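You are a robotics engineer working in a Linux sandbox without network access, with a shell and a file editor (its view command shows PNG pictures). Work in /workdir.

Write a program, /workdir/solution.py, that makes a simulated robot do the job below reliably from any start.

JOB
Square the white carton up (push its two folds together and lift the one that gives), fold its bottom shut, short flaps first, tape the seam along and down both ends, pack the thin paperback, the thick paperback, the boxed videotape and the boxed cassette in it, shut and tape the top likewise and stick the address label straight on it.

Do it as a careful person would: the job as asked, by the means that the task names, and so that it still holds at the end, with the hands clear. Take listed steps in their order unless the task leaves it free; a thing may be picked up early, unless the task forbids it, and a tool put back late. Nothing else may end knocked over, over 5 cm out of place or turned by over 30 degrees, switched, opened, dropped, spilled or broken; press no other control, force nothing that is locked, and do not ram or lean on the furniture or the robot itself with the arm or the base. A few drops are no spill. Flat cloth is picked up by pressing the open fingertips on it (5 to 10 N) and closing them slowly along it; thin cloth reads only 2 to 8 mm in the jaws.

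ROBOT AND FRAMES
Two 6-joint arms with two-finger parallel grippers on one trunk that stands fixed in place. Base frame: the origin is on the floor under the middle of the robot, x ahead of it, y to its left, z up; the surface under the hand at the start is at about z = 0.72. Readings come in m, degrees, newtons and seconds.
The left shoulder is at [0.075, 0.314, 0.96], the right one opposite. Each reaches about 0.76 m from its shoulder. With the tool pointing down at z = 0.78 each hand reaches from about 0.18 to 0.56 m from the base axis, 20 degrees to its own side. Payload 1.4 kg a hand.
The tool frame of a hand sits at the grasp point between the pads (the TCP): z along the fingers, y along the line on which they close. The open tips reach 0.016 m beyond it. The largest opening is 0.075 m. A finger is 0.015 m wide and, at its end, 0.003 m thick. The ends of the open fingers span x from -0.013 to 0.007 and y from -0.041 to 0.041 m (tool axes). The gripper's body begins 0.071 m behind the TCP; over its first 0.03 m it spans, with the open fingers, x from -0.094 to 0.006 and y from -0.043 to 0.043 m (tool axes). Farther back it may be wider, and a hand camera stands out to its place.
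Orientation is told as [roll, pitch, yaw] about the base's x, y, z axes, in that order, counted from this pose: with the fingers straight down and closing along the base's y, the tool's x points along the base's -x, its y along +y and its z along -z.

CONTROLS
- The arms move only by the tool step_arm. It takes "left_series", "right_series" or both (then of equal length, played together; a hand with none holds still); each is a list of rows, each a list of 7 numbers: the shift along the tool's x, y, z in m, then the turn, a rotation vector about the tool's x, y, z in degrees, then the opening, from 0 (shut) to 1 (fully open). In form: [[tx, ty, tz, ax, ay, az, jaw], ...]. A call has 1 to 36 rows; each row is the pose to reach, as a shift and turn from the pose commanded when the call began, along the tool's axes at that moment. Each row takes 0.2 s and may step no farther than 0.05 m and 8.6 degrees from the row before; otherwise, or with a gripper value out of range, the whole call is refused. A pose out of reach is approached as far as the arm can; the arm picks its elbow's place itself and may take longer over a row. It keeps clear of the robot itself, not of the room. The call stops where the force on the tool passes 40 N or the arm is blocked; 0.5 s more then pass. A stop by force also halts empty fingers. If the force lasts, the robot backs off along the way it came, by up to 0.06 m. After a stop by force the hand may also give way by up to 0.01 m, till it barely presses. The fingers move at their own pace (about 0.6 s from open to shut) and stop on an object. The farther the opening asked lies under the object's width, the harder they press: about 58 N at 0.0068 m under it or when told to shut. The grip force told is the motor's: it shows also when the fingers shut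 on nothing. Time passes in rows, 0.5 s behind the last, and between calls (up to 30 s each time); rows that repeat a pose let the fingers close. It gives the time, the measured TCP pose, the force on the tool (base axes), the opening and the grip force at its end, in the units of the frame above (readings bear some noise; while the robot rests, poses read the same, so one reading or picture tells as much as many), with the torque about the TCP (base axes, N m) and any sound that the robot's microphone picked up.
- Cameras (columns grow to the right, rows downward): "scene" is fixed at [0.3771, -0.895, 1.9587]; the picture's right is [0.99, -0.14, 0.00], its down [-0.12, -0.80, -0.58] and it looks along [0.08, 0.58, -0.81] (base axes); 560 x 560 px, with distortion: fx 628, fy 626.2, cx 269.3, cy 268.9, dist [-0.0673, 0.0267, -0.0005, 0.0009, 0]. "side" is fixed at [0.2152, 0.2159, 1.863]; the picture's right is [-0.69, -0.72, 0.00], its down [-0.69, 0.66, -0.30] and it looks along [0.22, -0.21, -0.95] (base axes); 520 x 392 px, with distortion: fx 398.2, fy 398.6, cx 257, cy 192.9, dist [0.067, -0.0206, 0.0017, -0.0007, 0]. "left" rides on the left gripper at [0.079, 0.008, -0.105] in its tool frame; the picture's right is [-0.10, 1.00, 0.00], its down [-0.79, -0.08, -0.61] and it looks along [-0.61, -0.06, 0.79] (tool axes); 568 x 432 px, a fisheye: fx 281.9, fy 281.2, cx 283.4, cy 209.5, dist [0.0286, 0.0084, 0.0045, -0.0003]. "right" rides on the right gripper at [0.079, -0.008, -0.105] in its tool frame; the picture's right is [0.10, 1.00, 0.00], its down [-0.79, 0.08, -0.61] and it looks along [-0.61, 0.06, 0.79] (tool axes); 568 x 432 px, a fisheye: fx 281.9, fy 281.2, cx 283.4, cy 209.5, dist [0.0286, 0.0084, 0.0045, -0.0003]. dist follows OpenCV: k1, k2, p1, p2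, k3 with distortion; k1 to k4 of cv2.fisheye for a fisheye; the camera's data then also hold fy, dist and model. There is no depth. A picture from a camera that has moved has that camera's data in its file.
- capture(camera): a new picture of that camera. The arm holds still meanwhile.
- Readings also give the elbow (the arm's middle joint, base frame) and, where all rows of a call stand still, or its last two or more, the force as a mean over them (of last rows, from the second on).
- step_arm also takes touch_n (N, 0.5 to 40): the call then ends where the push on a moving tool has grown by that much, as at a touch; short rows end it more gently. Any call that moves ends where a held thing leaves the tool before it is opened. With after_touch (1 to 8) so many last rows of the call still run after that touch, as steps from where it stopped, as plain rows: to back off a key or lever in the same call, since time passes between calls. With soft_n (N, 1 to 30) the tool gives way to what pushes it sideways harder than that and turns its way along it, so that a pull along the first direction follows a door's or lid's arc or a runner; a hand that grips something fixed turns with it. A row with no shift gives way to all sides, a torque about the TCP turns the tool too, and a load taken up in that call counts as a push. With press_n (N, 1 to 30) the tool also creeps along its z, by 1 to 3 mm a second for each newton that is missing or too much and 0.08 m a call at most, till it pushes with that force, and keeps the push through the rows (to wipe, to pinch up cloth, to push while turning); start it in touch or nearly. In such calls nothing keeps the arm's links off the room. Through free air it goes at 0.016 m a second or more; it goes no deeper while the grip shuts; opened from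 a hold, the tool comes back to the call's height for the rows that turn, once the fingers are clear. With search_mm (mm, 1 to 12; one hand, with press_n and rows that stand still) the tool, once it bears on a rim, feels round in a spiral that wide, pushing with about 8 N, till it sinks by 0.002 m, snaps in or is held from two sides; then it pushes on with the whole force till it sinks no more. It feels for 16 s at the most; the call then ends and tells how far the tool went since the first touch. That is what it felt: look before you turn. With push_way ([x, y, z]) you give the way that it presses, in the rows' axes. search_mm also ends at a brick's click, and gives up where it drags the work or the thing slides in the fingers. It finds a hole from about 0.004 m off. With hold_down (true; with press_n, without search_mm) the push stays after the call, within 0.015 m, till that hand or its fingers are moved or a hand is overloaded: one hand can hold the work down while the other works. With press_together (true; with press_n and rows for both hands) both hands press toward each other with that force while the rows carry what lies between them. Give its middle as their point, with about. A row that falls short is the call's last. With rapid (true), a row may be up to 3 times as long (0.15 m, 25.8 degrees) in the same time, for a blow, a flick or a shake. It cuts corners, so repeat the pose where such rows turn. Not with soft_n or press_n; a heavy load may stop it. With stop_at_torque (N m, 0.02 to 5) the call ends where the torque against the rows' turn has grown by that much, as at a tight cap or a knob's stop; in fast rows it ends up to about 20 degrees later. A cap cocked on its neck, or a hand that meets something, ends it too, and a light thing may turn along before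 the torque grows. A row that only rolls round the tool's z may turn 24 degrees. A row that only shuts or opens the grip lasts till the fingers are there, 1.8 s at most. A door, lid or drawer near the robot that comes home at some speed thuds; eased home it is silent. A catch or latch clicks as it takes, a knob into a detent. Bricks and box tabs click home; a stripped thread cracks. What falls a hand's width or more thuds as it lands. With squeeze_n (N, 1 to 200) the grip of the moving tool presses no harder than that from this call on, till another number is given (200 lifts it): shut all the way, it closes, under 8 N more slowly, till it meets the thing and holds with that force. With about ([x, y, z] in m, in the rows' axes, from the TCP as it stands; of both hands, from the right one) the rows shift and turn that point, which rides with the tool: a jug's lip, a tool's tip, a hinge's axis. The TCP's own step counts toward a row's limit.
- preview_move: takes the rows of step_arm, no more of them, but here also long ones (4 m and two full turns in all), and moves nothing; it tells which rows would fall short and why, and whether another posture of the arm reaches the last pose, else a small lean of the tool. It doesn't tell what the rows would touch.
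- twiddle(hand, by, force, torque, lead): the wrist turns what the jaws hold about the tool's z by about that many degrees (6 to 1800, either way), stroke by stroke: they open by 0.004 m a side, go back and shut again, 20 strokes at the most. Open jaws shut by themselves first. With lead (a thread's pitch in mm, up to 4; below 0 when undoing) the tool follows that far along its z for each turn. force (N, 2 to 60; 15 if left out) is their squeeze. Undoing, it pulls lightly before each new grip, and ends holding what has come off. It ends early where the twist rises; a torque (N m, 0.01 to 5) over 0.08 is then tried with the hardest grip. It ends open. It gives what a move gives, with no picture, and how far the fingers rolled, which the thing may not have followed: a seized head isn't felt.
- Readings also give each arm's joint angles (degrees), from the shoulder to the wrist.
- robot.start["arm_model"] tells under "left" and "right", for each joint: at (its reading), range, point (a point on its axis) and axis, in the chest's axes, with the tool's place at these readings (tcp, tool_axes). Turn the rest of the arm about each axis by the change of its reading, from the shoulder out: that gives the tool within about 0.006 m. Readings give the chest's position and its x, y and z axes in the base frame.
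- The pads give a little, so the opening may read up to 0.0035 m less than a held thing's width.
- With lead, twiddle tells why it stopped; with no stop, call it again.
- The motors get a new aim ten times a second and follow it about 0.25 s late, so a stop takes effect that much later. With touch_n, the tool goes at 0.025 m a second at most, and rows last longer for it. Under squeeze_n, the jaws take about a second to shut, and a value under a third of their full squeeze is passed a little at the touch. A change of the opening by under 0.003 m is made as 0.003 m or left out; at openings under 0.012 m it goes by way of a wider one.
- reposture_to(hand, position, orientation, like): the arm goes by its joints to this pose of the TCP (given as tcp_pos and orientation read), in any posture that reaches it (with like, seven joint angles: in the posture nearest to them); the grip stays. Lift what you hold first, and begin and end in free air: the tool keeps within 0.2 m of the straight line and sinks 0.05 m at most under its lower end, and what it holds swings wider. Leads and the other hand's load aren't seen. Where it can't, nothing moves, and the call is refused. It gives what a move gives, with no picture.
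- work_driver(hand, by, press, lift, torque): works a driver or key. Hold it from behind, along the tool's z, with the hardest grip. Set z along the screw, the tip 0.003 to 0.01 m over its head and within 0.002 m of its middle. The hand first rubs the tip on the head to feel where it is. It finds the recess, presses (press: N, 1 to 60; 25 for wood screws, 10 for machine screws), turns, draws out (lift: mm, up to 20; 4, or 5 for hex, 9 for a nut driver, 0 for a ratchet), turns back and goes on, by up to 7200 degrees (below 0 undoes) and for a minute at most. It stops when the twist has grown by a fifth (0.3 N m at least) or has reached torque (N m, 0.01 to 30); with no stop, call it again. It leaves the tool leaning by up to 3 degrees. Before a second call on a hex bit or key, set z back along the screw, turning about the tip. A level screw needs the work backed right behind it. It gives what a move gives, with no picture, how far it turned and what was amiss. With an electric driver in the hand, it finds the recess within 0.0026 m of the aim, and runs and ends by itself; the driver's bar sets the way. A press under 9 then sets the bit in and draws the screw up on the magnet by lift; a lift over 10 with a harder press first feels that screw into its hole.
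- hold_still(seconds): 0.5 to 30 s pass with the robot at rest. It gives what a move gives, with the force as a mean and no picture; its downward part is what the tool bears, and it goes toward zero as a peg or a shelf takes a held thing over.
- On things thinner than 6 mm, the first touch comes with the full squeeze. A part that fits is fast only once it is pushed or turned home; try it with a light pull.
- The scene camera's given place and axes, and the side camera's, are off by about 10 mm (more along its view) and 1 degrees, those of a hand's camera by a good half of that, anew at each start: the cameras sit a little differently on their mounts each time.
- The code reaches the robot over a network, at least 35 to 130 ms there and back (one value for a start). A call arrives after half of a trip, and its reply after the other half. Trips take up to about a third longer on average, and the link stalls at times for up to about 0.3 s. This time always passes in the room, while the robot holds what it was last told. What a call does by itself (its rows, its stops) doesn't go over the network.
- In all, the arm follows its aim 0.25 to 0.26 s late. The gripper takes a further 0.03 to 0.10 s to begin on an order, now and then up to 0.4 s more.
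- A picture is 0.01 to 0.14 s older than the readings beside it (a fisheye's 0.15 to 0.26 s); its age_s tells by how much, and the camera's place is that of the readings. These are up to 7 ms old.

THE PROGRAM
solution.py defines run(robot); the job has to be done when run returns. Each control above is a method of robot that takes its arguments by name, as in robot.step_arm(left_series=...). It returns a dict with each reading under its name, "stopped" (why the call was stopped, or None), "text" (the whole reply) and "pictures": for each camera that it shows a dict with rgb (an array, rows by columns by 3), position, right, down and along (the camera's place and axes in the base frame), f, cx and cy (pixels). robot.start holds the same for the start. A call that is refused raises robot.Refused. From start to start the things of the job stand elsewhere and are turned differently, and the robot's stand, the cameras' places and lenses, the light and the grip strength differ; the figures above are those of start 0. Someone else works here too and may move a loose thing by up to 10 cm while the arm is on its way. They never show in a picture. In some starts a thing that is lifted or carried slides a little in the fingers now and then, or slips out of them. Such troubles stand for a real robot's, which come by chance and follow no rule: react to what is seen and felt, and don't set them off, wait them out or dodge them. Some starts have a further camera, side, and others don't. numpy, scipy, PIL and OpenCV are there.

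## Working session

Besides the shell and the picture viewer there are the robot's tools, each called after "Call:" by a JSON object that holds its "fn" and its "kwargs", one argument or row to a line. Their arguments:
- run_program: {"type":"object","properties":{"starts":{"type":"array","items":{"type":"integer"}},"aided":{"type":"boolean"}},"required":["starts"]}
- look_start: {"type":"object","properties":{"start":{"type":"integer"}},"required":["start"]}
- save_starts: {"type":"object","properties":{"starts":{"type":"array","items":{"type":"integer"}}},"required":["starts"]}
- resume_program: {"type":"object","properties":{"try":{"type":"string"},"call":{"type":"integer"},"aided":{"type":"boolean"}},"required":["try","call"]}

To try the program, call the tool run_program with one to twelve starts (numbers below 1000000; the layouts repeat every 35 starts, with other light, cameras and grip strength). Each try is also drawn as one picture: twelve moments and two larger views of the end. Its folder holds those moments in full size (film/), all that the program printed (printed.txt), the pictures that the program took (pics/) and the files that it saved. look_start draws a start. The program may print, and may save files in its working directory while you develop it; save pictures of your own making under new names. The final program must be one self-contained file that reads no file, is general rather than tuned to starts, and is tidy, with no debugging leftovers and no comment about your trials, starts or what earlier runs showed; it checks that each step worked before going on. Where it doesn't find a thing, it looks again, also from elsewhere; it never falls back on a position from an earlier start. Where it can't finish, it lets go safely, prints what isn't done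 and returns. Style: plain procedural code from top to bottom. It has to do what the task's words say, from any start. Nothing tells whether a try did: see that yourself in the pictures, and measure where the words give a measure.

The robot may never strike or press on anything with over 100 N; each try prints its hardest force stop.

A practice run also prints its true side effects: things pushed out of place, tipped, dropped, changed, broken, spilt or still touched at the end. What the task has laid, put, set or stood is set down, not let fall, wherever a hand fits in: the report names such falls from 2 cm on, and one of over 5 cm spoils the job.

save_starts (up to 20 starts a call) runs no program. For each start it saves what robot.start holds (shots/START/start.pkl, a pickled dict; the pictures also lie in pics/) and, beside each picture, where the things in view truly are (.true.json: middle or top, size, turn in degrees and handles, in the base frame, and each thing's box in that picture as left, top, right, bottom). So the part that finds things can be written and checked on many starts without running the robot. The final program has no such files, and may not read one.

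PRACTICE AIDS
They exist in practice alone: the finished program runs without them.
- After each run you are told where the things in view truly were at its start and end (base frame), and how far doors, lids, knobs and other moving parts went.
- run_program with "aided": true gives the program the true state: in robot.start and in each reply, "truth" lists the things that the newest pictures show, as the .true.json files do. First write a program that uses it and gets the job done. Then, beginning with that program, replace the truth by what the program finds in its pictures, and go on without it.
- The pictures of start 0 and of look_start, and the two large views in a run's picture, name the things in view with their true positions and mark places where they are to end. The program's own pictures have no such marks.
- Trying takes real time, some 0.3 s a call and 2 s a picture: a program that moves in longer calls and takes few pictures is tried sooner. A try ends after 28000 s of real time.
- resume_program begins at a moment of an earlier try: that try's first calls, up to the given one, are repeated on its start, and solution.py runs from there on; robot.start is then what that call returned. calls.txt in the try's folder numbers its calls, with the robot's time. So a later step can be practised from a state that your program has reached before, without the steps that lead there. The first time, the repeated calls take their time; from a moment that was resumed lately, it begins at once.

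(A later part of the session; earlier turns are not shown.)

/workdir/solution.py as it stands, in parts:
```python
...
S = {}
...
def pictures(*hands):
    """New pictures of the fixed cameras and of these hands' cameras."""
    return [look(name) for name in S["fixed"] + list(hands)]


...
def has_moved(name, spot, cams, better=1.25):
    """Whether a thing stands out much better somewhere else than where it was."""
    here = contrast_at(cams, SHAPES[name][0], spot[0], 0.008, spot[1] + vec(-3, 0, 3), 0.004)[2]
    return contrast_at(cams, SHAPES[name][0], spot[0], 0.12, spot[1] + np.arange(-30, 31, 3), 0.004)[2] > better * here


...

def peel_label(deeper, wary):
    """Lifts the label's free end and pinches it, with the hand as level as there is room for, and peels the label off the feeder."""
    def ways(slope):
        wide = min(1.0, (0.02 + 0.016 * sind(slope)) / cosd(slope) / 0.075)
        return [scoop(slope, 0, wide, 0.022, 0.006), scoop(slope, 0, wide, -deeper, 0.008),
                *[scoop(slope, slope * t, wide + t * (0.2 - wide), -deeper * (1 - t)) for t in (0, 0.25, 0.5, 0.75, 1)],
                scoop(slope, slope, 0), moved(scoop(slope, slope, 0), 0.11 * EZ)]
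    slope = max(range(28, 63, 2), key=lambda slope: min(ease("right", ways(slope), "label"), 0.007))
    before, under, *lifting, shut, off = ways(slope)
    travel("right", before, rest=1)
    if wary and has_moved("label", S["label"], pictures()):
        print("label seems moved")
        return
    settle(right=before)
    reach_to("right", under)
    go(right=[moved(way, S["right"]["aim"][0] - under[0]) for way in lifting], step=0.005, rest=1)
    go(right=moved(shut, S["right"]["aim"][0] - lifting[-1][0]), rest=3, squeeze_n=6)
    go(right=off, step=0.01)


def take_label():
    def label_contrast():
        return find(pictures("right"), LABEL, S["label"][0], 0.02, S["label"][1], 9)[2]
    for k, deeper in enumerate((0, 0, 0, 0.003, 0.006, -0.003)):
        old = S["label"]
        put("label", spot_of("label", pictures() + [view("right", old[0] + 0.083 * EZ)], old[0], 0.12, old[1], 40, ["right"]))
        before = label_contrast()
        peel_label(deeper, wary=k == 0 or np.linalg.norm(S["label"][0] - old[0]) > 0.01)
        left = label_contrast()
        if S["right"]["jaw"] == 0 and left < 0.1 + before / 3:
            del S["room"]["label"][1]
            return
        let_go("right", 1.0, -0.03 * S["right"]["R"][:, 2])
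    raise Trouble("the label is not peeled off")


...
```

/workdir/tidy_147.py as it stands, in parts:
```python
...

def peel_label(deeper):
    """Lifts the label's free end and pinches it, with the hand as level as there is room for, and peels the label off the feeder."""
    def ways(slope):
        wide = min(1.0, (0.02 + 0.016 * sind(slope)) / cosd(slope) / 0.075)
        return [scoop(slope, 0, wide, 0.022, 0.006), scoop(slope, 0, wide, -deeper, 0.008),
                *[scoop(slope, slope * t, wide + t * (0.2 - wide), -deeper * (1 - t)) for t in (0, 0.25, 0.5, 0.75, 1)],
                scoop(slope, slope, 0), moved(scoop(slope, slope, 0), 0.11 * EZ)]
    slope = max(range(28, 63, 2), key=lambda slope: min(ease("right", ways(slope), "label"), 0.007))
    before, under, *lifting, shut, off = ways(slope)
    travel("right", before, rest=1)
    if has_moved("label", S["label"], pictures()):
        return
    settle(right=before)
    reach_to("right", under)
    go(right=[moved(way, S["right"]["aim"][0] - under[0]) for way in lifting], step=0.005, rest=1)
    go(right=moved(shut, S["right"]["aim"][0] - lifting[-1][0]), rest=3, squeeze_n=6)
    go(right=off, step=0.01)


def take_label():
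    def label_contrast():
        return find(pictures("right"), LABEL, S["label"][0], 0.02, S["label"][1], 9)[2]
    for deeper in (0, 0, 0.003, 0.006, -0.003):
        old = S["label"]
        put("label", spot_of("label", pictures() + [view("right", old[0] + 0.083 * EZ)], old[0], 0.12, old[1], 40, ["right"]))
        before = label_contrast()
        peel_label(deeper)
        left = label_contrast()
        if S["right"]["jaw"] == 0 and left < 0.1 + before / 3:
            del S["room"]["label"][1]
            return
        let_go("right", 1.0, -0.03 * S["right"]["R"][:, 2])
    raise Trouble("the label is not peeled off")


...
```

Call:
{"fn": "run_program", "kwargs": {
  "starts": [999999,900019,400014]
}}

```text
start 999999: the program ran to its end; ended at 630 s after 351 calls; force stops 1, the hardest at 50 N; side effects: none; picture: runs/148_start999999/film.png
truly, at the start (base frame, m): white carton middle [0.487, 0.041, 0.722], turned -80.0 degrees; thin paperback middle [0.624, 0.331, 0.782], turned -178.0 degrees; white carton inside top [0.43, 0.032, 0.798], turned -80.0 degrees; thick paperback middle [0.568, 0.329, 0.783], turned -178.0 degrees; boxed videotape middle [0.509, 0.327, 0.78], turned -178.0 degrees; boxed cassette middle [0.456, 0.325, 0.763], turned -178.0 degrees; address label middle [0.44, -0.452, 0.803], turned -87.0 degrees; white carton back bottom flap middle [0.412, -0.123, 0.731], turned to 0.0 degrees (shut 90.0, open 0.0); white carton front bottom flap middle [0.387, 0.025, 0.722], turned to 0.0 degrees (shut 90.0, open 0.0); white carton left bottom flap middle [0.385, 0.06, 0.728], turned to 0.0 degrees (shut 90.0, open 0.0); white carton back wall middle [0.511, -0.106, 0.731], turned to 178.0 degrees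 (shut 90.0, open 0.0); white carton left wall middle [0.481, 0.076, 0.728], turned to 2.0 degrees (shut 90.0, open 0.0); blue tape gun middle [0.497, -0.307, 0.757], turned 5.0 degrees; white carton back top flap middle [0.611, -0.09, 0.731], turned to 0.0 degrees (shut 90.0, open 0.0); white carton left top flap middle [0.577, 0.092, 0.728], turned to 0.0 degrees (shut 90.0, open 0.0); order rack middle [0.54, 0.328, 0.735], turned -178.0 degrees
truly, at the end (base frame, m): white carton middle [0.301, -0.072, 0.859], turned -58.0 degrees; thin paperback middle [0.624, 0.331, 0.782], turned -178.0 degrees; white carton inside top [0.367, -0.032, 0.916], turned -58.0 degrees; thick paperback middle [0.568, 0.329, 0.783], turned -178.0 degrees; boxed videotape middle [0.509, 0.327, 0.78], turned -178.0 degrees; boxed cassette middle [0.456, 0.325, 0.763], turned -178.0 degrees; address label middle [0.44, -0.452, 0.803], turned -87.0 degrees; white carton front bottom flap middle [0.327, -0.057, 0.946], turned to 51.6 degrees (shut 90.0, open 0.0); white carton right bottom flap middle [0.405, -0.094, 0.92], turned to 87.6 degrees (shut 90.0, open 0.0); white carton left bottom flap middle [0.328, 0.032, 0.921], turned to 86.5 degrees (shut 90.0, open 0.0); white carton left wall middle [0.307, 0.064, 0.859], turned to 90.6 degrees (shut 90.0, open 0.0); white carton right wall middle [0.425, -0.126, 0.859], turned to 90.6 degrees (shut 90.0, open 0.0); white carton back bottom flap middle [0.413, -0.001, 0.954], turned to 34.1 degrees (shut 90.0, open 0.0); blue tape gun middle [0.356, -0.239, 0.757], turned -74.0 degrees; white carton back wall middle [0.431, 0.01, 0.859], turned to 89.4 degrees (shut 90.0, open 0.0); white carton left top flap middle [0.307, 0.064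, 0.762], turned to 0.0 degrees (shut 90.0, open 0.0)
truly, parts that move: white carton back bottom flap turns from 90 (shut) to 0 (open) degrees: 0 at the start, -17.9 to 90.3 on the way, 34.1 at the end; white carton front bottom flap turns from 90 (shut) to 0 (open) degrees: 0 at the start, -2.3 to 90.3 on the way, 51.6 at the end; white carton left bottom flap turns from 90 (shut) to 0 (open) degrees: 0 at the start, -0.7 to 105.5 on the way, 86.5 at the end; white carton back wall turns from 90 (shut) to 0 (open) degrees: 178 at the start, 45 to 178 on the way, 89.4 at the end; white carton left wall turns from 90 (shut) to 0 (open) degrees: 2 at the start, 2 to 135.1 on the way, 90.6 at the end; white carton back top flap turns from 90 (shut) to 0 (open) degrees: 0 at the start, -0.5 to 2.6 on the way, 0.3 at the end; white carton left top flap turns from 90 (shut) to 0 (open) degrees: 0 at the start, 0 to 0 on the way, 0 at the end; white carton front top flap turns from 90 (shut) to 0 (open) degrees: 0 at the start, -1.6 to 2 on the way, -1.6 at the end
search off by [0.001 0.011 0.   ] -4
search off by [0.179 0.193 0.   ] 155
search off by [0.202 0.155 0.   ] 131
Stopped: the tape gun is not gripped. Not done: tape the bottom, lay the carton down, stand the carton on its bottom, pack the thin paperback, pack the thick paperback, pack the boxed videotape, pack the boxed cassette, crease the near top flap, fold the short top flaps, fold the long top flaps, tape the top, put the tape gun back, stick the label on.
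While letting go: the right arm met something on its way.

start 900019: the program ran to its end; ended at 556 s after 263 calls; force stops 0; side effects: none; picture: runs/148_start900019/film.png
truly, at the start (base frame, m): white carton middle [0.435, 0.138, 0.722], turned -62.0 degrees; thin paperback middle [0.308, 0.381, 0.782], turned 11.0 degrees; white carton inside top [0.385, 0.112, 0.798], turned -62.0 degrees; thick paperback middle [0.363, 0.392, 0.783], turned 11.0 degrees; boxed videotape middle [0.422, 0.403, 0.78], turned 11.0 degrees; boxed cassette middle [0.474, 0.413, 0.763], turned 11.0 degrees; address label middle [0.391, -0.409, 0.803], turned -90.0 degrees; white carton front bottom flap middle [0.346, 0.091, 0.722], turned to 0.0 degrees (shut 90.0, open 0.0); white carton left bottom flap middle [0.333, 0.124, 0.728], turned to 0.0 degrees (shut 90.0, open 0.0); white carton back bottom flap middle [0.416, -0.041, 0.731], turned to 0.0 degrees (shut 90.0, open 0.0); white carton left wall middle [0.419, 0.169, 0.728], turned to 2.0 degrees (shut 90.0, open 0.0); white carton back wall middle [0.505, 0.006, 0.731], turned to 178.0 degrees (shut 90.0, open 0.0); order rack middle [0.391, 0.397, 0.735], turned 11.0 degrees; white carton left top flap middle [0.505, 0.215, 0.728], turned to 0.0 degrees (shut 90.0, open 0.0); white carton front top flap middle [0.525, 0.186, 0.722], turned to 0.0 degrees (shut 90.0, open 0.0); blue tape gun middle [0.455, -0.268, 0.757], turned 2.0 degrees
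truly, at the end (base frame, m): white carton middle [0.438, -0.083, 0.859], turned -32.0 degrees; thin paperback middle [0.308, 0.381, 0.782], turned 11.0 degrees; white carton inside top [0.479, -0.018, 0.916], turned -32.0 degrees; thick paperback middle [0.363, 0.392, 0.783], turned 11.0 degrees; boxed videotape middle [0.422, 0.403, 0.78], turned 11.0 degrees; boxed cassette middle [0.474, 0.413, 0.763], turned 11.0 degrees; address label middle [0.391, -0.409, 0.803], turned -90.0 degrees; white carton front bottom flap middle [0.452, -0.061, 0.95], turned to 42.9 degrees (shut 90.0, open 0.0); white carton left bottom flap middle [0.417, 0.021, 0.92], turned to 86.6 degrees (shut 90.0, open 0.0); white carton left wall middle [0.385, 0.042, 0.859], turned to 89.6 degrees (shut 90.0, open 0.0); white carton back bottom flap middle [0.509, 0.028, 0.953], turned to 36.0 degrees (shut 90.0, open 0.0); white carton left top flap middle [0.385, 0.042, 0.762], turned to 0.0 degrees (shut 90.0, open 0.0); white carton right bottom flap middle [0.542, -0.057, 0.921], turned to 85.9 degrees (shut 90.0, open 0.0); white carton back wall middle [0.521, 0.047, 0.859], turned to 90.4 degrees (shut 90.0, open 0.0); white carton front top flap middle [0.438, -0.083, 0.758], turned to -0.7 degrees (shut 90.0, open 0.0); blue tape gun middle [0.455, -0.27, 0.757], turned 1.0 degrees
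truly, parts that move: white carton front bottom flap turns from 90 (shut) to 0 (open) degrees: 0 at the start, -5.1 to 75.1 on the way, 42.9 at the end; white carton left bottom flap turns from 90 (shut) to 0 (open) degrees: 0 at the start, 0 to 103.2 on the way, 86.6 at the end; white carton back bottom flap turns from 90 (shut) to 0 (open) degrees: 0 at the start, -20.5 to 76 on the way, 36 at the end; white carton left wall turns from 90 (shut) to 0 (open) degrees: 2 at the start, 2 to 135 on the way, 89.6 at the end; white carton back wall turns from 90 (shut) to 0 (open) degrees: 178 at the start, 45 to 178 on the way, 90.4 at the end; white carton left top flap turns from 90 (shut) to 0 (open) degrees: 0 at the start, 0 to 0 on the way, 0 at the end; white carton front top flap turns from 90 (shut) to 0 (open) degrees: 0 at the start, -0.7 to 1.9 on the way, -0.7 at the end; white carton right bottom flap turns from 90 (shut) to 0 (open) degrees: -0 at the start, -1.7 to 117.4 on the way, 85.9 at the end
search off by [0.264 0.027 0.   ] 163
Stopped: the tape gun is not gripped. Not done: tape the bottom, lay the carton down, stand the carton on its bottom, pack the thin paperback, pack the thick paperback, pack the boxed videotape, pack the boxed cassette, crease the near top flap, fold the short top flaps, fold the long top flaps, tape the top, put the tape gun back, stick the label on.

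start 400014: the program ran to its end; ended at 650 s after 362 calls; force stops 0; side effects: none; picture: runs/148_start400014/film.png
truly, at the start (base frame, m): white carton middle [0.422, 0.023, 0.722], turned -3.0 degrees; thin paperback middle [0.488, 0.314, 0.782], turned -170.0 degrees; white carton inside top [0.419, -0.034, 0.798], turned -3.0 degrees; thick paperback middle [0.433, 0.304, 0.783], turned -170.0 degrees; boxed videotape middle [0.375, 0.294, 0.78], turned -170.0 degrees; boxed cassette middle [0.323, 0.284, 0.763], turned -170.0 degrees; address label middle [0.402, -0.511, 0.803], turned -87.0 degrees; order rack middle [0.406, 0.299, 0.735], turned -170.0 degrees; white carton left top flap middle [0.391, 0.122, 0.728], turned to 0.0 degrees (shut 90.0, open 0.0); white carton left bottom flap middle [0.382, -0.072, 0.728], turned to 0.0 degrees (shut 90.0, open 0.0); white carton front top flap middle [0.426, 0.125, 0.722], turned to 0.0 degrees (shut 90.0, open 0.0); white carton left wall middle [0.387, 0.025, 0.728], turned to 2.0 degrees (shut 90.0, open 0.0); white carton front bottom flap middle [0.417, -0.078, 0.722], turned to 0.0 degrees (shut 90.0, open 0.0); white carton back top flap middle [0.576, 0.118, 0.731], turned to 0.0 degrees (shut 90.0, open 0.0); white carton back bottom flap middle [0.567, -0.085, 0.731], turned to 0.0 degrees (shut 90.0, open 0.0); white carton back wall middle [0.571, 0.016, 0.731], turned to 178.0 degrees (shut 90.0, open 0.0)
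truly, at the end (base frame, m): white carton middle [0.301, 0.023, 0.859], turned -68.0 degrees; thin paperback middle [0.489, 0.316, 0.782], turned -165.0 degrees; white carton inside top [0.372, 0.051, 0.916], turned -68.0 degrees; thick paperback middle [0.433, 0.307, 0.783], turned -165.0 degrees; boxed videotape middle [0.374, 0.303, 0.78], turned -164.0 degrees; boxed cassette middle [0.322, 0.288, 0.763], turned -165.0 degrees; address label middle [0.402, -0.511, 0.803], turned -87.0 degrees; white carton left bottom flap middle [0.345, 0.123, 0.923], turned to 82.9 degrees (shut 90.0, open 0.0); white carton left wall middle [0.329, 0.158, 0.859], turned to 91.9 degrees (shut 90.0, open 0.0); white carton back bottom flap middle [0.438, 0.084, 0.96], turned to 5.8 degrees (shut 90.0, open 0.0); white carton front bottom flap middle [0.3, 0.022, 0.96], turned to -1.4 degrees (shut 90.0, open 0.0); white carton right bottom flap middle [0.399, -0.017, 0.932], turned to 69.5 degrees (shut 90.0, open 0.0); white carton back wall middle [0.441, 0.085, 0.859], turned to 88.1 degrees (shut 90.0, open 0.0); white carton right wall middle [0.413, -0.05, 0.859], turned to 91.9 degrees (shut 90.0, open 0.0); white carton left top flap middle [0.33, 0.157, 0.762], turned to 1.3 degrees (shut 90.0, open 0.0); white carton back top flap middle [0.441, 0.085, 0.758], turned to 1.2 degrees (shut 90.0, open 0.0)
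truly, parts that move: white carton left top flap turns from 90 (shut) to 0 (open) degrees: 0 at the start, 0 to 1.9 on the way, 1.3 at the end; white carton left bottom flap turns from 90 (shut) to 0 (open) degrees: 0 at the start, 0 to 133.4 on the way, 82.9 at the end; white carton front top flap turns from 90 (shut) to 0 (open) degrees: 0 at the start, -0.7 to 12.6 on the way, -0.3 at the end; white carton left wall turns from 90 (shut) to 0 (open) degrees: 2 at the start, 2 to 135.1 on the way, 91.9 at the end; white carton front bottom flap turns from 90 (shut) to 0 (open) degrees: 0 at the start, -3.1 to 0.1 on the way, -1.4 at the end; white carton back top flap turns from 90 (shut) to 0 (open) degrees: 0 at the start, 0 to 4.5 on the way, 1.2 at the end; white carton back bottom flap turns from 90 (shut) to 0 (open) degrees: 0 at the start, -19.5 to 23.7 on the way, 5.8 at the end; white carton back wall turns from 90 (shut) to 0 (open) degrees: 178 at the start, 45 to 178 on the way, 88.1 at the end
Stopped: the carton is not found. Not done: fold the short bottom flaps, fold the long bottom flaps, tape the bottom, lay the carton down, stand the carton on its bottom, pack the thin paperback, pack the thick paperback, pack the boxed videotape, pack the boxed cassette, crease the near top flap, fold the short top flaps, fold the long top flaps, tape the top, put the tape gun back, stick the label on.
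```

```bash
cd /workdir && python3 - <<'E'
t=open('tidy_147.py').read()
def rep(a,b):
    global t
    assert t.count(a)==1,(a,t.count(a))
    t=t.replace(a,b)
rep('def peel_label(deeper):','def peel_label(deeper, wary):')
rep('    if has_moved("label", S["label"], pictures()):','    if wary and has_moved("label", S["label"], pictures()):')
rep('    for deeper in (0, 0, 0.003, 0.006, -0.003):\n','    for k, deeper in enumerate((0, 0, 0, 0.003, 0.006, -0.003)):\n')
rep('        peel_label(deeper)\n','        peel_label(deeper, wary=k == 0 or np.linalg.norm(S["label"][0] - old[0]) > 0.01)\n')
open('tidy_149.py','w').write(t)
E
diff tidy_143.py tidy_149.py; python3 -c "exec(open('tidy_149.py').read())" && cp tidy_149.py old/ && cp tidy_149.py solution.py; grep -c '"side"' solution.py
```

```text
1906,1915c1906,1920
<     """Whether the pictures show tape along the seam and down both ends; a hand goes to look at an end that is hidden."""
<     seam, _, up = S["carton"]["R"].T
<     parts = [brown(S["cams"], np.array([rim_at(d, 0, CARD) for d in np.linspace(-0.1, 0.1, 21)]), up)]
<     for side, h, sideways in ((-1, "right", 58), (1, "left", 0)):
<         points = np.array([rim_at(side * (LONG / 2 + CARD), 0, z) for z in np.linspace(-0.036, -0.008, 8)])
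<         parts.append(brown(S["cams"], points, side * seam))
<         if parts[-1] is None:
<             parts[-1] = brown([view(h, points[0], sideways, 0.26)], points, side * seam)
<             aside(h)
<     return all(part is None or part > 0.7 for part in parts)
---
>     """Whether the pictures show tape along the seam and down both ends; the hands go to look at what is hidden or glares."""
>     cams, (seam, _, up) = list(S["cams"]), S["carton"]["R"].T
>     top = np.array([rim_at(d, 0, CARD) for d in np.linspace(-0.1, 0.1, 21)])
>     far, near = (np.array([rim_at(side * (LONG / 2 + CARD), 0, z) for z in np.linspace(-0.036, -0.008, 8)]) for side in (-1, 1))
>     for points, out, views in ((far, -seam, [("right", far[0], 58, 0.26)]), (near, seam, [("left", near[0], 0, 0.26)]),
>                                (top, up, [("left", top[5], 0), ("right", top[10], 58), ("left", top[5], -25)])):
>         part = brown(cams, points, out)
>         for h, *aim in views:
>             if part is None or part <= 0.7:
>                 cams.append(view(h, *aim))
>                 aside(h)
>                 part = brown(cams, points, out)
>         if part is not None and part <= 0.7:
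>             return False
>     return True
2274c2279
< def peel_label(deeper):
---
> def peel_label(deeper, wary):
2284c2289
<     if has_moved("label", S["label"], pictures()):
---
>     if wary and has_moved("label", S["label"], pictures()):
2296c2301
<     for deeper in (0, 0, 0.003, 0.006, -0.003):
---
>     for k, deeper in enumerate((0, 0, 0, 0.003, 0.006, -0.003)):
2300c2305
<         peel_label(deeper)
---
>         peel_label(deeper, wary=k == 0 or np.linalg.norm(S["label"][0] - old[0]) > 0.01)
0
```

Call:
{"fn": "run_program", "kwargs": {
  "starts": [411000,422001,433002,444003,455004,466005,477006,488007,499008,510009,521010,532011]
}}

```text
start 411000: the program ran to its end; ended at 1142 s after 737 calls; force stops 0; side effects: none; picture: runs/149_start411000/film.png
truly, at the start (base frame, m): white carton middle [0.503, -0.06, 0.722], turned -99.0 degrees; thin paperback middle [0.496, 0.227, 0.782], turned 110.0 degrees; white carton inside top [0.447, -0.051, 0.798], turned -99.0 degrees; thick paperback middle [0.476, 0.28, 0.783], turned 110.0 degrees; boxed videotape middle [0.455, 0.336, 0.78], turned 110.0 degrees; boxed cassette middle [0.437, 0.385, 0.763], turned 110.0 degrees; address label middle [0.444, -0.567, 0.803], turned -94.0 degrees; white carton left bottom flap middle [0.413, -0.01, 0.728], turned to 0.0 degrees (shut 90.0, open 0.0); white carton front bottom flap middle [0.403, -0.044, 0.722], turned to 0.0 degrees (shut 90.0, open 0.0); white carton back bottom flap middle [0.379, -0.192, 0.731], turned to 0.0 degrees (shut 90.0, open 0.0); order rack middle [0.466, 0.306, 0.735], turned 110.0 degrees; white carton left wall middle [0.509, -0.026, 0.728], turned to 2.0 degrees (shut 90.0, open 0.0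); white carton back wall middle [0.479, -0.208, 0.731], turned to 178.0 degrees (shut 90.0, open 0.0); white carton left top flap middle [0.605, -0.042, 0.728], turned to 0.0 degrees (shut 90.0, open 0.0); white carton front top flap middle [0.603, -0.077, 0.722], turned to 0.0 degrees (shut 90.0, open 0.0)
truly, at the end (base frame, m): white carton middle [0.522, -0.028, 0.785], turned -95.0 degrees; address label middle [0.426, -0.021, 0.85], turned -6.0 degrees; white carton right top flap middle [0.438, -0.094, 0.844], turned to 89.9 degrees (shut 90.0, open 0.0); white carton back top flap middle [0.407, -0.017, 0.848], turned to 90.2 degrees (shut 90.0, open 0.0); white carton left top flap middle [0.452, 0.053, 0.844], turned to 89.9 degrees (shut 90.0, open 0.0); white carton right wall middle [0.435, -0.132, 0.785], turned to 89.8 degrees (shut 90.0, open 0.0); white carton left wall middle [0.456, 0.091, 0.785], turned to 89.8 degrees (shut 90.0, open 0.0); white carton back wall middle [0.369, -0.014, 0.785], turned to 90.2 degrees (shut 90.0, open 0.0); white carton front top flap middle [0.484, -0.024, 0.848], turned to 90.1 degrees (shut 90.0, open 0.0); order rack middle [0.467, 0.306, 0.735], turned 110.0 degrees; blue tape gun middle [0.517, -0.431, 0.757], turned -3.0 degrees
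truly, parts that move: white carton left bottom flap turns from 90 (shut) to 0 (open) degrees: 0 at the start, 0 to 104.3 on the way, 89.7 at the end; white carton front bottom flap turns from 90 (shut) to 0 (open) degrees: 0 at the start, -1.6 to 90.3 on the way, 90.1 at the end; white carton back bottom flap turns from 90 (shut) to 0 (open) degrees: 0 at the start, -15.6 to 90.3 on the way, 90 at the end; white carton left wall turns from 90 (shut) to 0 (open) degrees: 2 at the start, 2 to 135.1 on the way, 89.8 at the end; white carton back wall turns from 90 (shut) to 0 (open) degrees: 178 at the start, 45 to 178 on the way, 90.2 at the end; white carton left top flap turns from 90 (shut) to 0 (open) degrees: 0 at the start, 0 to 94.1 on the way, 89.9 at the end; white carton front top flap turns from 90 (shut) to 0 (open) degrees: 0 at the start, -19.5 to 90.3 on the way, 90.1 at the end; white carton back top flap turns from 90 (shut) to 0 (open) degrees: 0 at the start, -1.2 to 90.3 on the way, 90.2 at the end
The carton is packed, taped and labelled.

start 422001: the program ran to its end; ended at 1326 s after 799 calls; force stops 0; side effects: none; picture: runs/149_start422001/film.png
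truly, at the start (base frame, m): white carton middle [0.381, 0.2, 0.722], turned 13.0 degrees; thin paperback middle [0.46, 0.446, 0.782], turned 126.0 degrees; white carton inside top [0.393, 0.145, 0.798], turned 13.0 degrees; thick paperback middle [0.427, 0.491, 0.783], turned 126.0 degrees; boxed videotape middle [0.392, 0.539, 0.78], turned 126.0 degrees; boxed cassette middle [0.36, 0.582, 0.763], turned 126.0 degrees; address label middle [0.381, -0.376, 0.803], turned -79.0 degrees; label feeder middle [0.407, -0.371, 0.765], turned -79.0 degrees; blue tape gun middle [0.415, -0.224, 0.757], turned 13.0 degrees; taping board middle [0.431, -0.296, 0.724], turned -79.0 degrees; order rack middle [0.411, 0.513, 0.735], turned 126.0 degrees; orange t-shirt middle [0.741, -0.402, 0.752], its own corners (two of the hem, then the upper outer ends) [[0.745, -0.481, 0.721], [0.737, -0.409, 0.721], [0.839, -0.353, 0.721], [0.664, -0.457, 0.721]], the middle of its top edge [0.763, -0.318, 0.725], 20% lying open; white carton left top flap middle [0.326, 0.288, 0.728], turned to 0.0 degrees (shut 90.0, open 0.0); white carton front top flap middle [0.359, 0.299, 0.722], turned to 0.0 degrees (shut 90.0, open 0.0); white carton left bottom flap middle [0.368, 0.098, 0.728], turned to 0.0 degrees (shut 90.0, open 0.0); white carton front bottom flap middle [0.403, 0.101, 0.722], turned to 0.0 degrees (shut 90.0, open 0.0)
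truly, at the end (base frame, m): white carton middle [0.506, -0.006, 0.785], turned -96.0 degrees; address label middle [0.41, 0.007, 0.85], turned -6.0 degrees; white carton right top flap middle [0.422, -0.071, 0.844], turned to 89.9 degrees (shut 90.0, open 0.0); white carton left top flap middle [0.437, 0.076, 0.844], turned to 89.9 degrees (shut 90.0, open 0.0); white carton back top flap middle [0.391, 0.006, 0.848], turned to 90.2 degrees (shut 90.0, open 0.0); white carton right wall middle [0.418, -0.109, 0.785], turned to 89.8 degrees (shut 90.0, open 0.0); white carton left wall middle [0.441, 0.114, 0.785], turned to 89.8 degrees (shut 90.0, open 0.0); blue tape gun middle [0.412, -0.226, 0.757], turned 13.0 degrees; white carton back wall middle [0.353, 0.01, 0.785], turned to 90.2 degrees (shut 90.0, open 0.0); white carton front top flap middle [0.468, -0.002, 0.848], turned to 90.1 degrees (shut 90.0, open 0.0); label feeder middle [0.407, -0.371, 0.765], turned -78.0 degrees; taping board middle [0.431, -0.296, 0.724], turned -78.0 degrees; order rack middle [0.411, 0.513, 0.735], turned 126.0 degrees
truly, parts that move: white carton left top flap turns from 90 (shut) to 0 (open) degrees: 0 at the start, 0 to 94.1 on the way, 89.9 at the end; white carton front top flap turns from 90 (shut) to 0 (open) degrees: 0 at the start, -9.8 to 90.3 on the way, 90.1 at the end; white carton left bottom flap turns from 90 (shut) to 0 (open) degrees: 0 at the start, -1.6 to 106.2 on the way, 89.7 at the end; white carton front bottom flap turns from 90 (shut) to 0 (open) degrees: 0 at the start, -3.2 to 90.3 on the way, 90 at the end; white carton left wall turns from 90 (shut) to 0 (open) degrees: 2 at the start, 2 to 135 on the way, 89.8 at the end; white carton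 back wall turns from 90 (shut) to 0 (open) degrees: 178 at the start, 45 to 178 on the way, 90.2 at the end; white carton back top flap turns from 90 (shut) to 0 (open) degrees: 0 at the start, -0.1 to 90.3 on the way, 90.2 at the end; white carton back bottom flap turns from 90 (shut) to 0 (open) degrees: 0 at the start, -11 to 90.3 on the way, 90 at the end
The carton is packed, taped and labelled.

start 433002: the program ran to its end; ended at 1246 s after 788 calls; force stops 0; side effects: none; picture: runs/149_start433002/film.png
truly, at the start (base frame, m): white carton middle [0.416, 0.14, 0.722], turned -89.0 degrees; thin paperback middle [0.492, 0.366, 0.782], turned 132.0 degrees; white carton inside top [0.359, 0.138, 0.798], turned -89.0 degrees; thick paperback middle [0.454, 0.407, 0.783], turned 132.0 degrees; boxed videotape middle [0.414, 0.451, 0.78], turned 132.0 degrees; boxed cassette middle [0.378, 0.49, 0.763], turned 132.0 degrees; address label middle [0.365, -0.434, 0.803], turned -88.0 degrees; label feeder middle [0.391, -0.434, 0.765], turned -88.0 degrees; blue tape gun middle [0.425, -0.291, 0.757], turned 4.0 degrees; taping board middle [0.428, -0.365, 0.724], turned -88.0 degrees; order rack middle [0.435, 0.428, 0.735], turned 132.0 degrees; white carton right bottom flap middle [0.323, -0.048, 0.724], turned to -0.0 degrees (shut 90.0, open 0.0); white carton right wall middle [0.42, -0.046, 0.724], turned to 2.0 degrees (shut 90.0, open 0.0); white carton back bottom flap middle [0.318, -0.012, 0.731], turned to 0.0 degrees (shut 90.0, open 0.0)
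truly, at the end (base frame, m): white carton middle [0.492, -0.052, 0.785], turned -104.0 degrees; address label middle [0.396, -0.033, 0.85], turned -14.0 degrees; white carton right top flap middle [0.4, -0.106, 0.844], turned to 89.9 degrees (shut 90.0, open 0.0); white carton right wall middle [0.391, -0.143, 0.785], turned to 89.9 degrees (shut 90.0, open 0.0); white carton back top flap middle [0.38, -0.025, 0.848], turned to 90.2 degrees (shut 90.0, open 0.0); white carton left top flap middle [0.435, 0.037, 0.844], turned to 89.9 degrees (shut 90.0, open 0.0); white carton front top flap middle [0.455, -0.043, 0.848], turned to 90.1 degrees (shut 90.0, open 0.0); white carton left wall middle [0.444, 0.074, 0.785], turned to 89.9 degrees (shut 90.0, open 0.0); white carton back wall middle [0.343, -0.016, 0.785], turned to 90.1 degrees (shut 90.0, open 0.0); blue tape gun middle [0.424, -0.292, 0.757], turned 2.0 degrees; label feeder middle [0.391, -0.434, 0.765], turned -88.0 degrees; taping board middle [0.428, -0.365, 0.724], turned -88.0 degrees; order rack middle [0.435, 0.428, 0.735], turned 132.0 degrees
truly, parts that move: white carton right bottom flap turns from 90 (shut) to 0 (open) degrees: -0 at the start, -0 to 117.6 on the way, 89.7 at the end; white carton right wall turns from 90 (shut) to 0 (open) degrees: 2 at the start, 2 to 135.1 on the way, 89.9 at the end; white carton back bottom flap turns from 90 (shut) to 0 (open) degrees: 0 at the start, -15.7 to 90.3 on the way, 90 at the end; white carton front bottom flap turns from 90 (shut) to 0 (open) degrees: 0 at the start, -3.2 to 90.3 on the way, 90.1 at the end; white carton left bottom flap turns from 90 (shut) to 0 (open) degrees: 0 at the start, -0.1 to 103.1 on the way, 89.7 at the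 end; white carton back wall turns from 90 (shut) to 0 (open) degrees: 178 at the start, 45 to 178 on the way, 90.1 at the end; white carton left wall turns from 90 (shut) to 0 (open) degrees: 2 at the start, 2 to 135.1 on the way, 89.9 at the end; white carton left top flap turns from 90 (shut) to 0 (open) degrees: 0 at the start, 0 to 94.1 on the way, 89.9 at the end
The carton is packed, taped and labelled.

start 444003: the program ran to its end; ended at 1124 s after 710 calls; force stops 0; side effects: none; picture: runs/149_start444003/film.png
truly, at the start (base frame, m): white carton middle [0.436, 0.114, 0.722], turned -90.0 degrees; thin paperback middle [0.569, 0.502, 0.782], turned -121.0 degrees; white carton inside top [0.379, 0.115, 0.798], turned -90.0 degrees; thick paperback middle [0.54, 0.454, 0.783], turned -121.0 degrees; boxed videotape middle [0.509, 0.403, 0.78], turned -121.0 degrees; boxed cassette middle [0.482, 0.358, 0.763], turned -121.0 degrees; address label middle [0.468, -0.427, 0.803], turned -84.0 degrees; white carton back bottom flap middle [0.333, -0.035, 0.731], turned to 0.0 degrees (shut 90.0, open 0.0); white carton back wall middle [0.435, -0.036, 0.731], turned to 178.0 degrees (shut 90.0, open 0.0); white carton front bottom flap middle [0.334, 0.115, 0.722], turned to 0.0 degrees (shut 90.0, open 0.0); white carton left bottom flap middle [0.338, 0.15, 0.728], turned to 0.0 degrees (shut 90.0, open 0.0); white carton left wall middle [0.436, 0.149, 0.728], turned to 2.0 degrees (shut 90.0, open 0.0); white carton back top flap middle [0.536, -0.036, 0.731], turned to 0.0 degrees (shut 90.0, open 0.0); white carton front top flap middle [0.537, 0.114, 0.722], turned to 0.0 degrees (shut 90.0, open 0.0); white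 carton left top flap middle [0.533, 0.149, 0.728], turned to 0.0 degrees (shut 90.0, open 0.0); blue tape gun middle [0.516, -0.279, 0.757], turned 8.0 degrees
truly, at the end (base frame, m): white carton middle [0.519, -0.042, 0.785], turned -94.0 degrees; address label middle [0.422, -0.037, 0.85], turned -4.0 degrees; white carton right top flap middle [0.437, -0.11, 0.844], turned to 89.8 degrees (shut 90.0, open 0.0); white carton back top flap middle [0.404, -0.034, 0.848], turned to 90.1 degrees (shut 90.0, open 0.0); white carton right wall middle [0.434, -0.148, 0.785], turned to 89.8 degrees (shut 90.0, open 0.0); white carton left top flap middle [0.448, 0.037, 0.844], turned to 89.8 degrees (shut 90.0, open 0.0); white carton back wall middle [0.366, -0.031, 0.785], turned to 90.2 degrees (shut 90.0, open 0.0); white carton front top flap middle [0.481, -0.039, 0.848], turned to 90.1 degrees (shut 90.0, open 0.0); white carton left wall middle [0.45, 0.075, 0.785], turned to 89.8 degrees (shut 90.0, open 0.0); blue tape gun middle [0.511, -0.282, 0.757], turned 8.0 degrees; label feeder middle [0.494, -0.425, 0.765], turned -84.0 degrees; taping board middle [0.525, -0.353, 0.724], turned -84.0 degrees; order rack middle [0.526, 0.43, 0.735], turned -121.0 degrees
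truly, parts that move: white carton back bottom flap turns from 90 (shut) to 0 (open) degrees: 0 at the start, -20.1 to 90.3 on the way, 90 at the end; white carton back wall turns from 90 (shut) to 0 (open) degrees: 178 at the start, 45 to 178 on the way, 90.2 at the end; white carton front bottom flap turns from 90 (shut) to 0 (open) degrees: 0 at the start, -3.8 to 90.3 on the way, 90 at the end; white carton left bottom flap turns from 90 (shut) to 0 (open) degrees: 0 at the start, 0 to 107.3 on the way, 89.7 at the end; white carton left wall turns from 90 (shut) to 0 (open) degrees: 2 at the start, 2 to 135.1 on the way, 89.8 at the end; white carton back top flap turns from 90 (shut) to 0 (open) degrees: 0 at the start, -1.1 to 90.3 on the way, 90.1 at the end; white carton front top flap turns from 90 (shut) to 0 (open) degrees: 0 at the start, -7.9 to 90.3 on the way, 90.1 at the end; white carton left top flap turns from 90 (shut) to 0 (open) degrees: 0 at the start, 0 to 94 on the way, 89.8 at the end
The carton is packed, taped and labelled.

start 455004: the program ran to its end; ended at 1180 s after 739 calls; force stops 0; side effects: none; picture: runs/149_start455004/film.png
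truly, at the start (base frame, m): white carton middle [0.453, 0.102, 0.722], turned -101.0 degrees; thin paperback middle [0.474, 0.432, 0.782], turned -22.0 degrees; white carton inside top [0.397, 0.113, 0.798], turned -101.0 degrees; thick paperback middle [0.526, 0.411, 0.783], turned -22.0 degrees; boxed videotape middle [0.581, 0.388, 0.78], turned -22.0 degrees; boxed cassette middle [0.63, 0.368, 0.763], turned -22.0 degrees; address label middle [0.398, -0.471, 0.803], turned -92.0 degrees; white carton back bottom flap middle [0.324, -0.025, 0.731], turned to 0.0 degrees (shut 90.0, open 0.0); white carton right bottom flap middle [0.321, -0.061, 0.724], turned to -0.0 degrees (shut 90.0, open 0.0); white carton back wall middle [0.423, -0.045, 0.731], turned to 178.0 degrees (shut 90.0, open 0.0); white carton front bottom flap middle [0.353, 0.122, 0.722], turned to 0.0 degrees (shut 90.0, open 0.0); white carton left bottom flap middle [0.364, 0.155, 0.728], turned to 0.0 degrees (shut 90.0, open 0.0); white carton back top flap middle [0.523, -0.065, 0.731], turned to 0.0 degrees (shut 90.0, open 0.0); white carton left wall middle [0.46, 0.136, 0.728], turned to 2.0 degrees (shut 90.0, open 0.0); white carton front top flap middle [0.552, 0.082, 0.722], turned to 0.0 degrees (shut 90.0, open 0.0); white carton left top flap middle [0.555, 0.117, 0.728], turned to 0.0 degrees (shut 90.0, open 0.0)
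truly, at the end (base frame, m): white carton middle [0.49, -0.029, 0.785], turned -92.0 degrees; address label middle [0.395, -0.028, 0.85], turned -2.0 degrees; white carton right top flap middle [0.411, -0.1, 0.844], turned to 89.8 degrees (shut 90.0, open 0.0); white carton back top flap middle [0.375, -0.025, 0.848], turned to 90.2 degrees (shut 90.0, open 0.0); white carton left top flap middle [0.416, 0.047, 0.844], turned to 89.8 degrees (shut 90.0, open 0.0); white carton right wall middle [0.409, -0.138, 0.785], turned to 89.9 degrees (shut 90.0, open 0.0); white carton left wall middle [0.417, 0.085, 0.785], turned to 89.9 degrees (shut 90.0, open 0.0); white carton front top flap middle [0.452, -0.028, 0.848], turned to 90.1 degrees (shut 90.0, open 0.0); white carton back wall middle [0.336, -0.024, 0.785], turned to 90.1 degrees (shut 90.0, open 0.0); blue tape gun middle [0.464, -0.331, 0.757], turned 0.0 degrees; label feeder middle [0.424, -0.472, 0.765], turned -92.0 degrees; taping board middle [0.466, -0.405, 0.724], turned -92.0 degrees; order rack middle [0.547, 0.402, 0.735], turned -26.0 degrees
truly, parts that move: white carton back bottom flap turns from 90 (shut) to 0 (open) degrees: 0 at the start, -14.2 to 90.3 on the way, 90 at the end; white carton right bottom flap turns from 90 (shut) to 0 (open) degrees: -0 at the start, -0 to 120.4 on the way, 89.7 at the end; white carton back wall turns from 90 (shut) to 0 (open) degrees: 178 at the start, 45 to 178 on the way, 90.1 at the end; white carton front bottom flap turns from 90 (shut) to 0 (open) degrees: 0 at the start, -4.6 to 90.3 on the way, 90 at the end; white carton left bottom flap turns from 90 (shut) to 0 (open) degrees: 0 at the start, 0 to 105.8 on the way, 89.7 at the end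; white carton back top flap turns from 90 (shut) to 0 (open) degrees: 0 at the start, -1.5 to 90.3 on the way, 90.2 at the end; white carton left wall turns from 90 (shut) to 0 (open) degrees: 2 at the start, 2 to 135 on the way, 89.9 at the end; white carton front top flap turns from 90 (shut) to 0 (open) degrees: 0 at the start, -8.8 to 90.3 on the way, 90.1 at the end
The carton is packed, taped and labelled.

start 466005: the program ran to its end; ended at 1306 s after 793 calls; force stops 0; side effects: none; picture: runs/149_start466005/film.png
truly, at the start (base frame, m): white carton middle [0.484, 0.135, 0.722], turned -65.0 degrees; thin paperback middle [0.465, 0.397, 0.782], turned -179.0 degrees; white carton inside top [0.433, 0.111, 0.798], turned -65.0 degrees; thick paperback middle [0.409, 0.396, 0.783], turned -179.0 degrees; boxed videotape middle [0.35, 0.395, 0.78], turned -179.0 degrees; boxed cassette middle [0.297, 0.395, 0.763], turned -179.0 degrees; address label middle [0.397, -0.404, 0.803], turned -92.0 degrees; white carton front bottom flap middle [0.393, 0.092, 0.722], turned to 0.0 degrees (shut 90.0, open 0.0); white carton left bottom flap middle [0.381, 0.125, 0.728], turned to 0.0 degrees (shut 90.0, open 0.0); white carton back bottom flap middle [0.457, -0.044, 0.731], turned to 0.0 degrees (shut 90.0, open 0.0); order rack middle [0.381, 0.396, 0.735], turned -179.0 degrees; white carton left wall middle [0.469, 0.167, 0.728], turned to 2.0 degrees (shut 90.0, open 0.0); white carton back wall middle [0.548, 0.0, 0.731], turned to 178.0 degrees (shut 90.0, open 0.0); blue tape gun middle [0.466, -0.265, 0.757], turned 0.0 degrees; white carton left top flap middle [0.557, 0.209, 0.728], turned to 0.0 degrees (shut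 90.0, open 0.0); white carton front top flap middle [0.576, 0.179, 0.722], turned to 0.0 degrees (shut 90.0, open 0.0)
truly, at the end (base frame, m): white carton middle [0.5, -0.041, 0.785], turned -96.0 degrees; address label middle [0.404, -0.03, 0.85], turned -7.0 degrees; white carton right top flap middle [0.416, -0.107, 0.844], turned to 89.8 degrees (shut 90.0, open 0.0); white carton back top flap middle [0.385, -0.03, 0.848], turned to 90.1 degrees (shut 90.0, open 0.0); white carton right wall middle [0.412, -0.145, 0.785], turned to 89.8 degrees (shut 90.0, open 0.0); white carton left top flap middle [0.431, 0.039, 0.844], turned to 89.8 degrees (shut 90.0, open 0.0); white carton front top flap middle [0.462, -0.038, 0.848], turned to 90.1 degrees (shut 90.0, open 0.0); white carton back wall middle [0.347, -0.026, 0.785], turned to 90.2 degrees (shut 90.0, open 0.0); white carton left wall middle [0.435, 0.077, 0.785], turned to 89.8 degrees (shut 90.0, open 0.0); blue tape gun middle [0.466, -0.264, 0.757], turned -1.0 degrees; label feeder middle [0.423, -0.405, 0.765], turned -92.0 degrees; order rack middle [0.38, 0.396, 0.735], turned -179.0 degrees; taping board middle [0.465, -0.339, 0.724], turned -92.0 degrees
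truly, parts that move: white carton front bottom flap turns from 90 (shut) to 0 (open) degrees: 0 at the start, -4.1 to 90.3 on the way, 90.1 at the end; white carton left bottom flap turns from 90 (shut) to 0 (open) degrees: 0 at the start, 0 to 105.7 on the way, 89.7 at the end; white carton back bottom flap turns from 90 (shut) to 0 (open) degrees: 0 at the start, -17.1 to 90.3 on the way, 90 at the end; white carton left wall turns from 90 (shut) to 0 (open) degrees: 2 at the start, 2 to 135 on the way, 89.8 at the end; white carton back wall turns from 90 (shut) to 0 (open) degrees: 178 at the start, 45 to 178 on the way, 90.2 at the end; white carton left top flap turns from 90 (shut) to 0 (open) degrees: 0 at the start, 0 to 94.1 on the way, 89.8 at the end; white carton front top flap turns from 90 (shut) to 0 (open) degrees: 0 at the start, -12.8 to 90.3 on the way, 90.1 at the end; white carton right bottom flap turns from 90 (shut) to 0 (open) degrees: -0 at the start, -0 to 121.4 on the way, 89.7 at the end
The carton is packed, taped and labelled.

start 477006: the program ran to its end; ended at 1225 s after 758 calls; force stops 0; side effects: none; picture: runs/149_start477006/film.png
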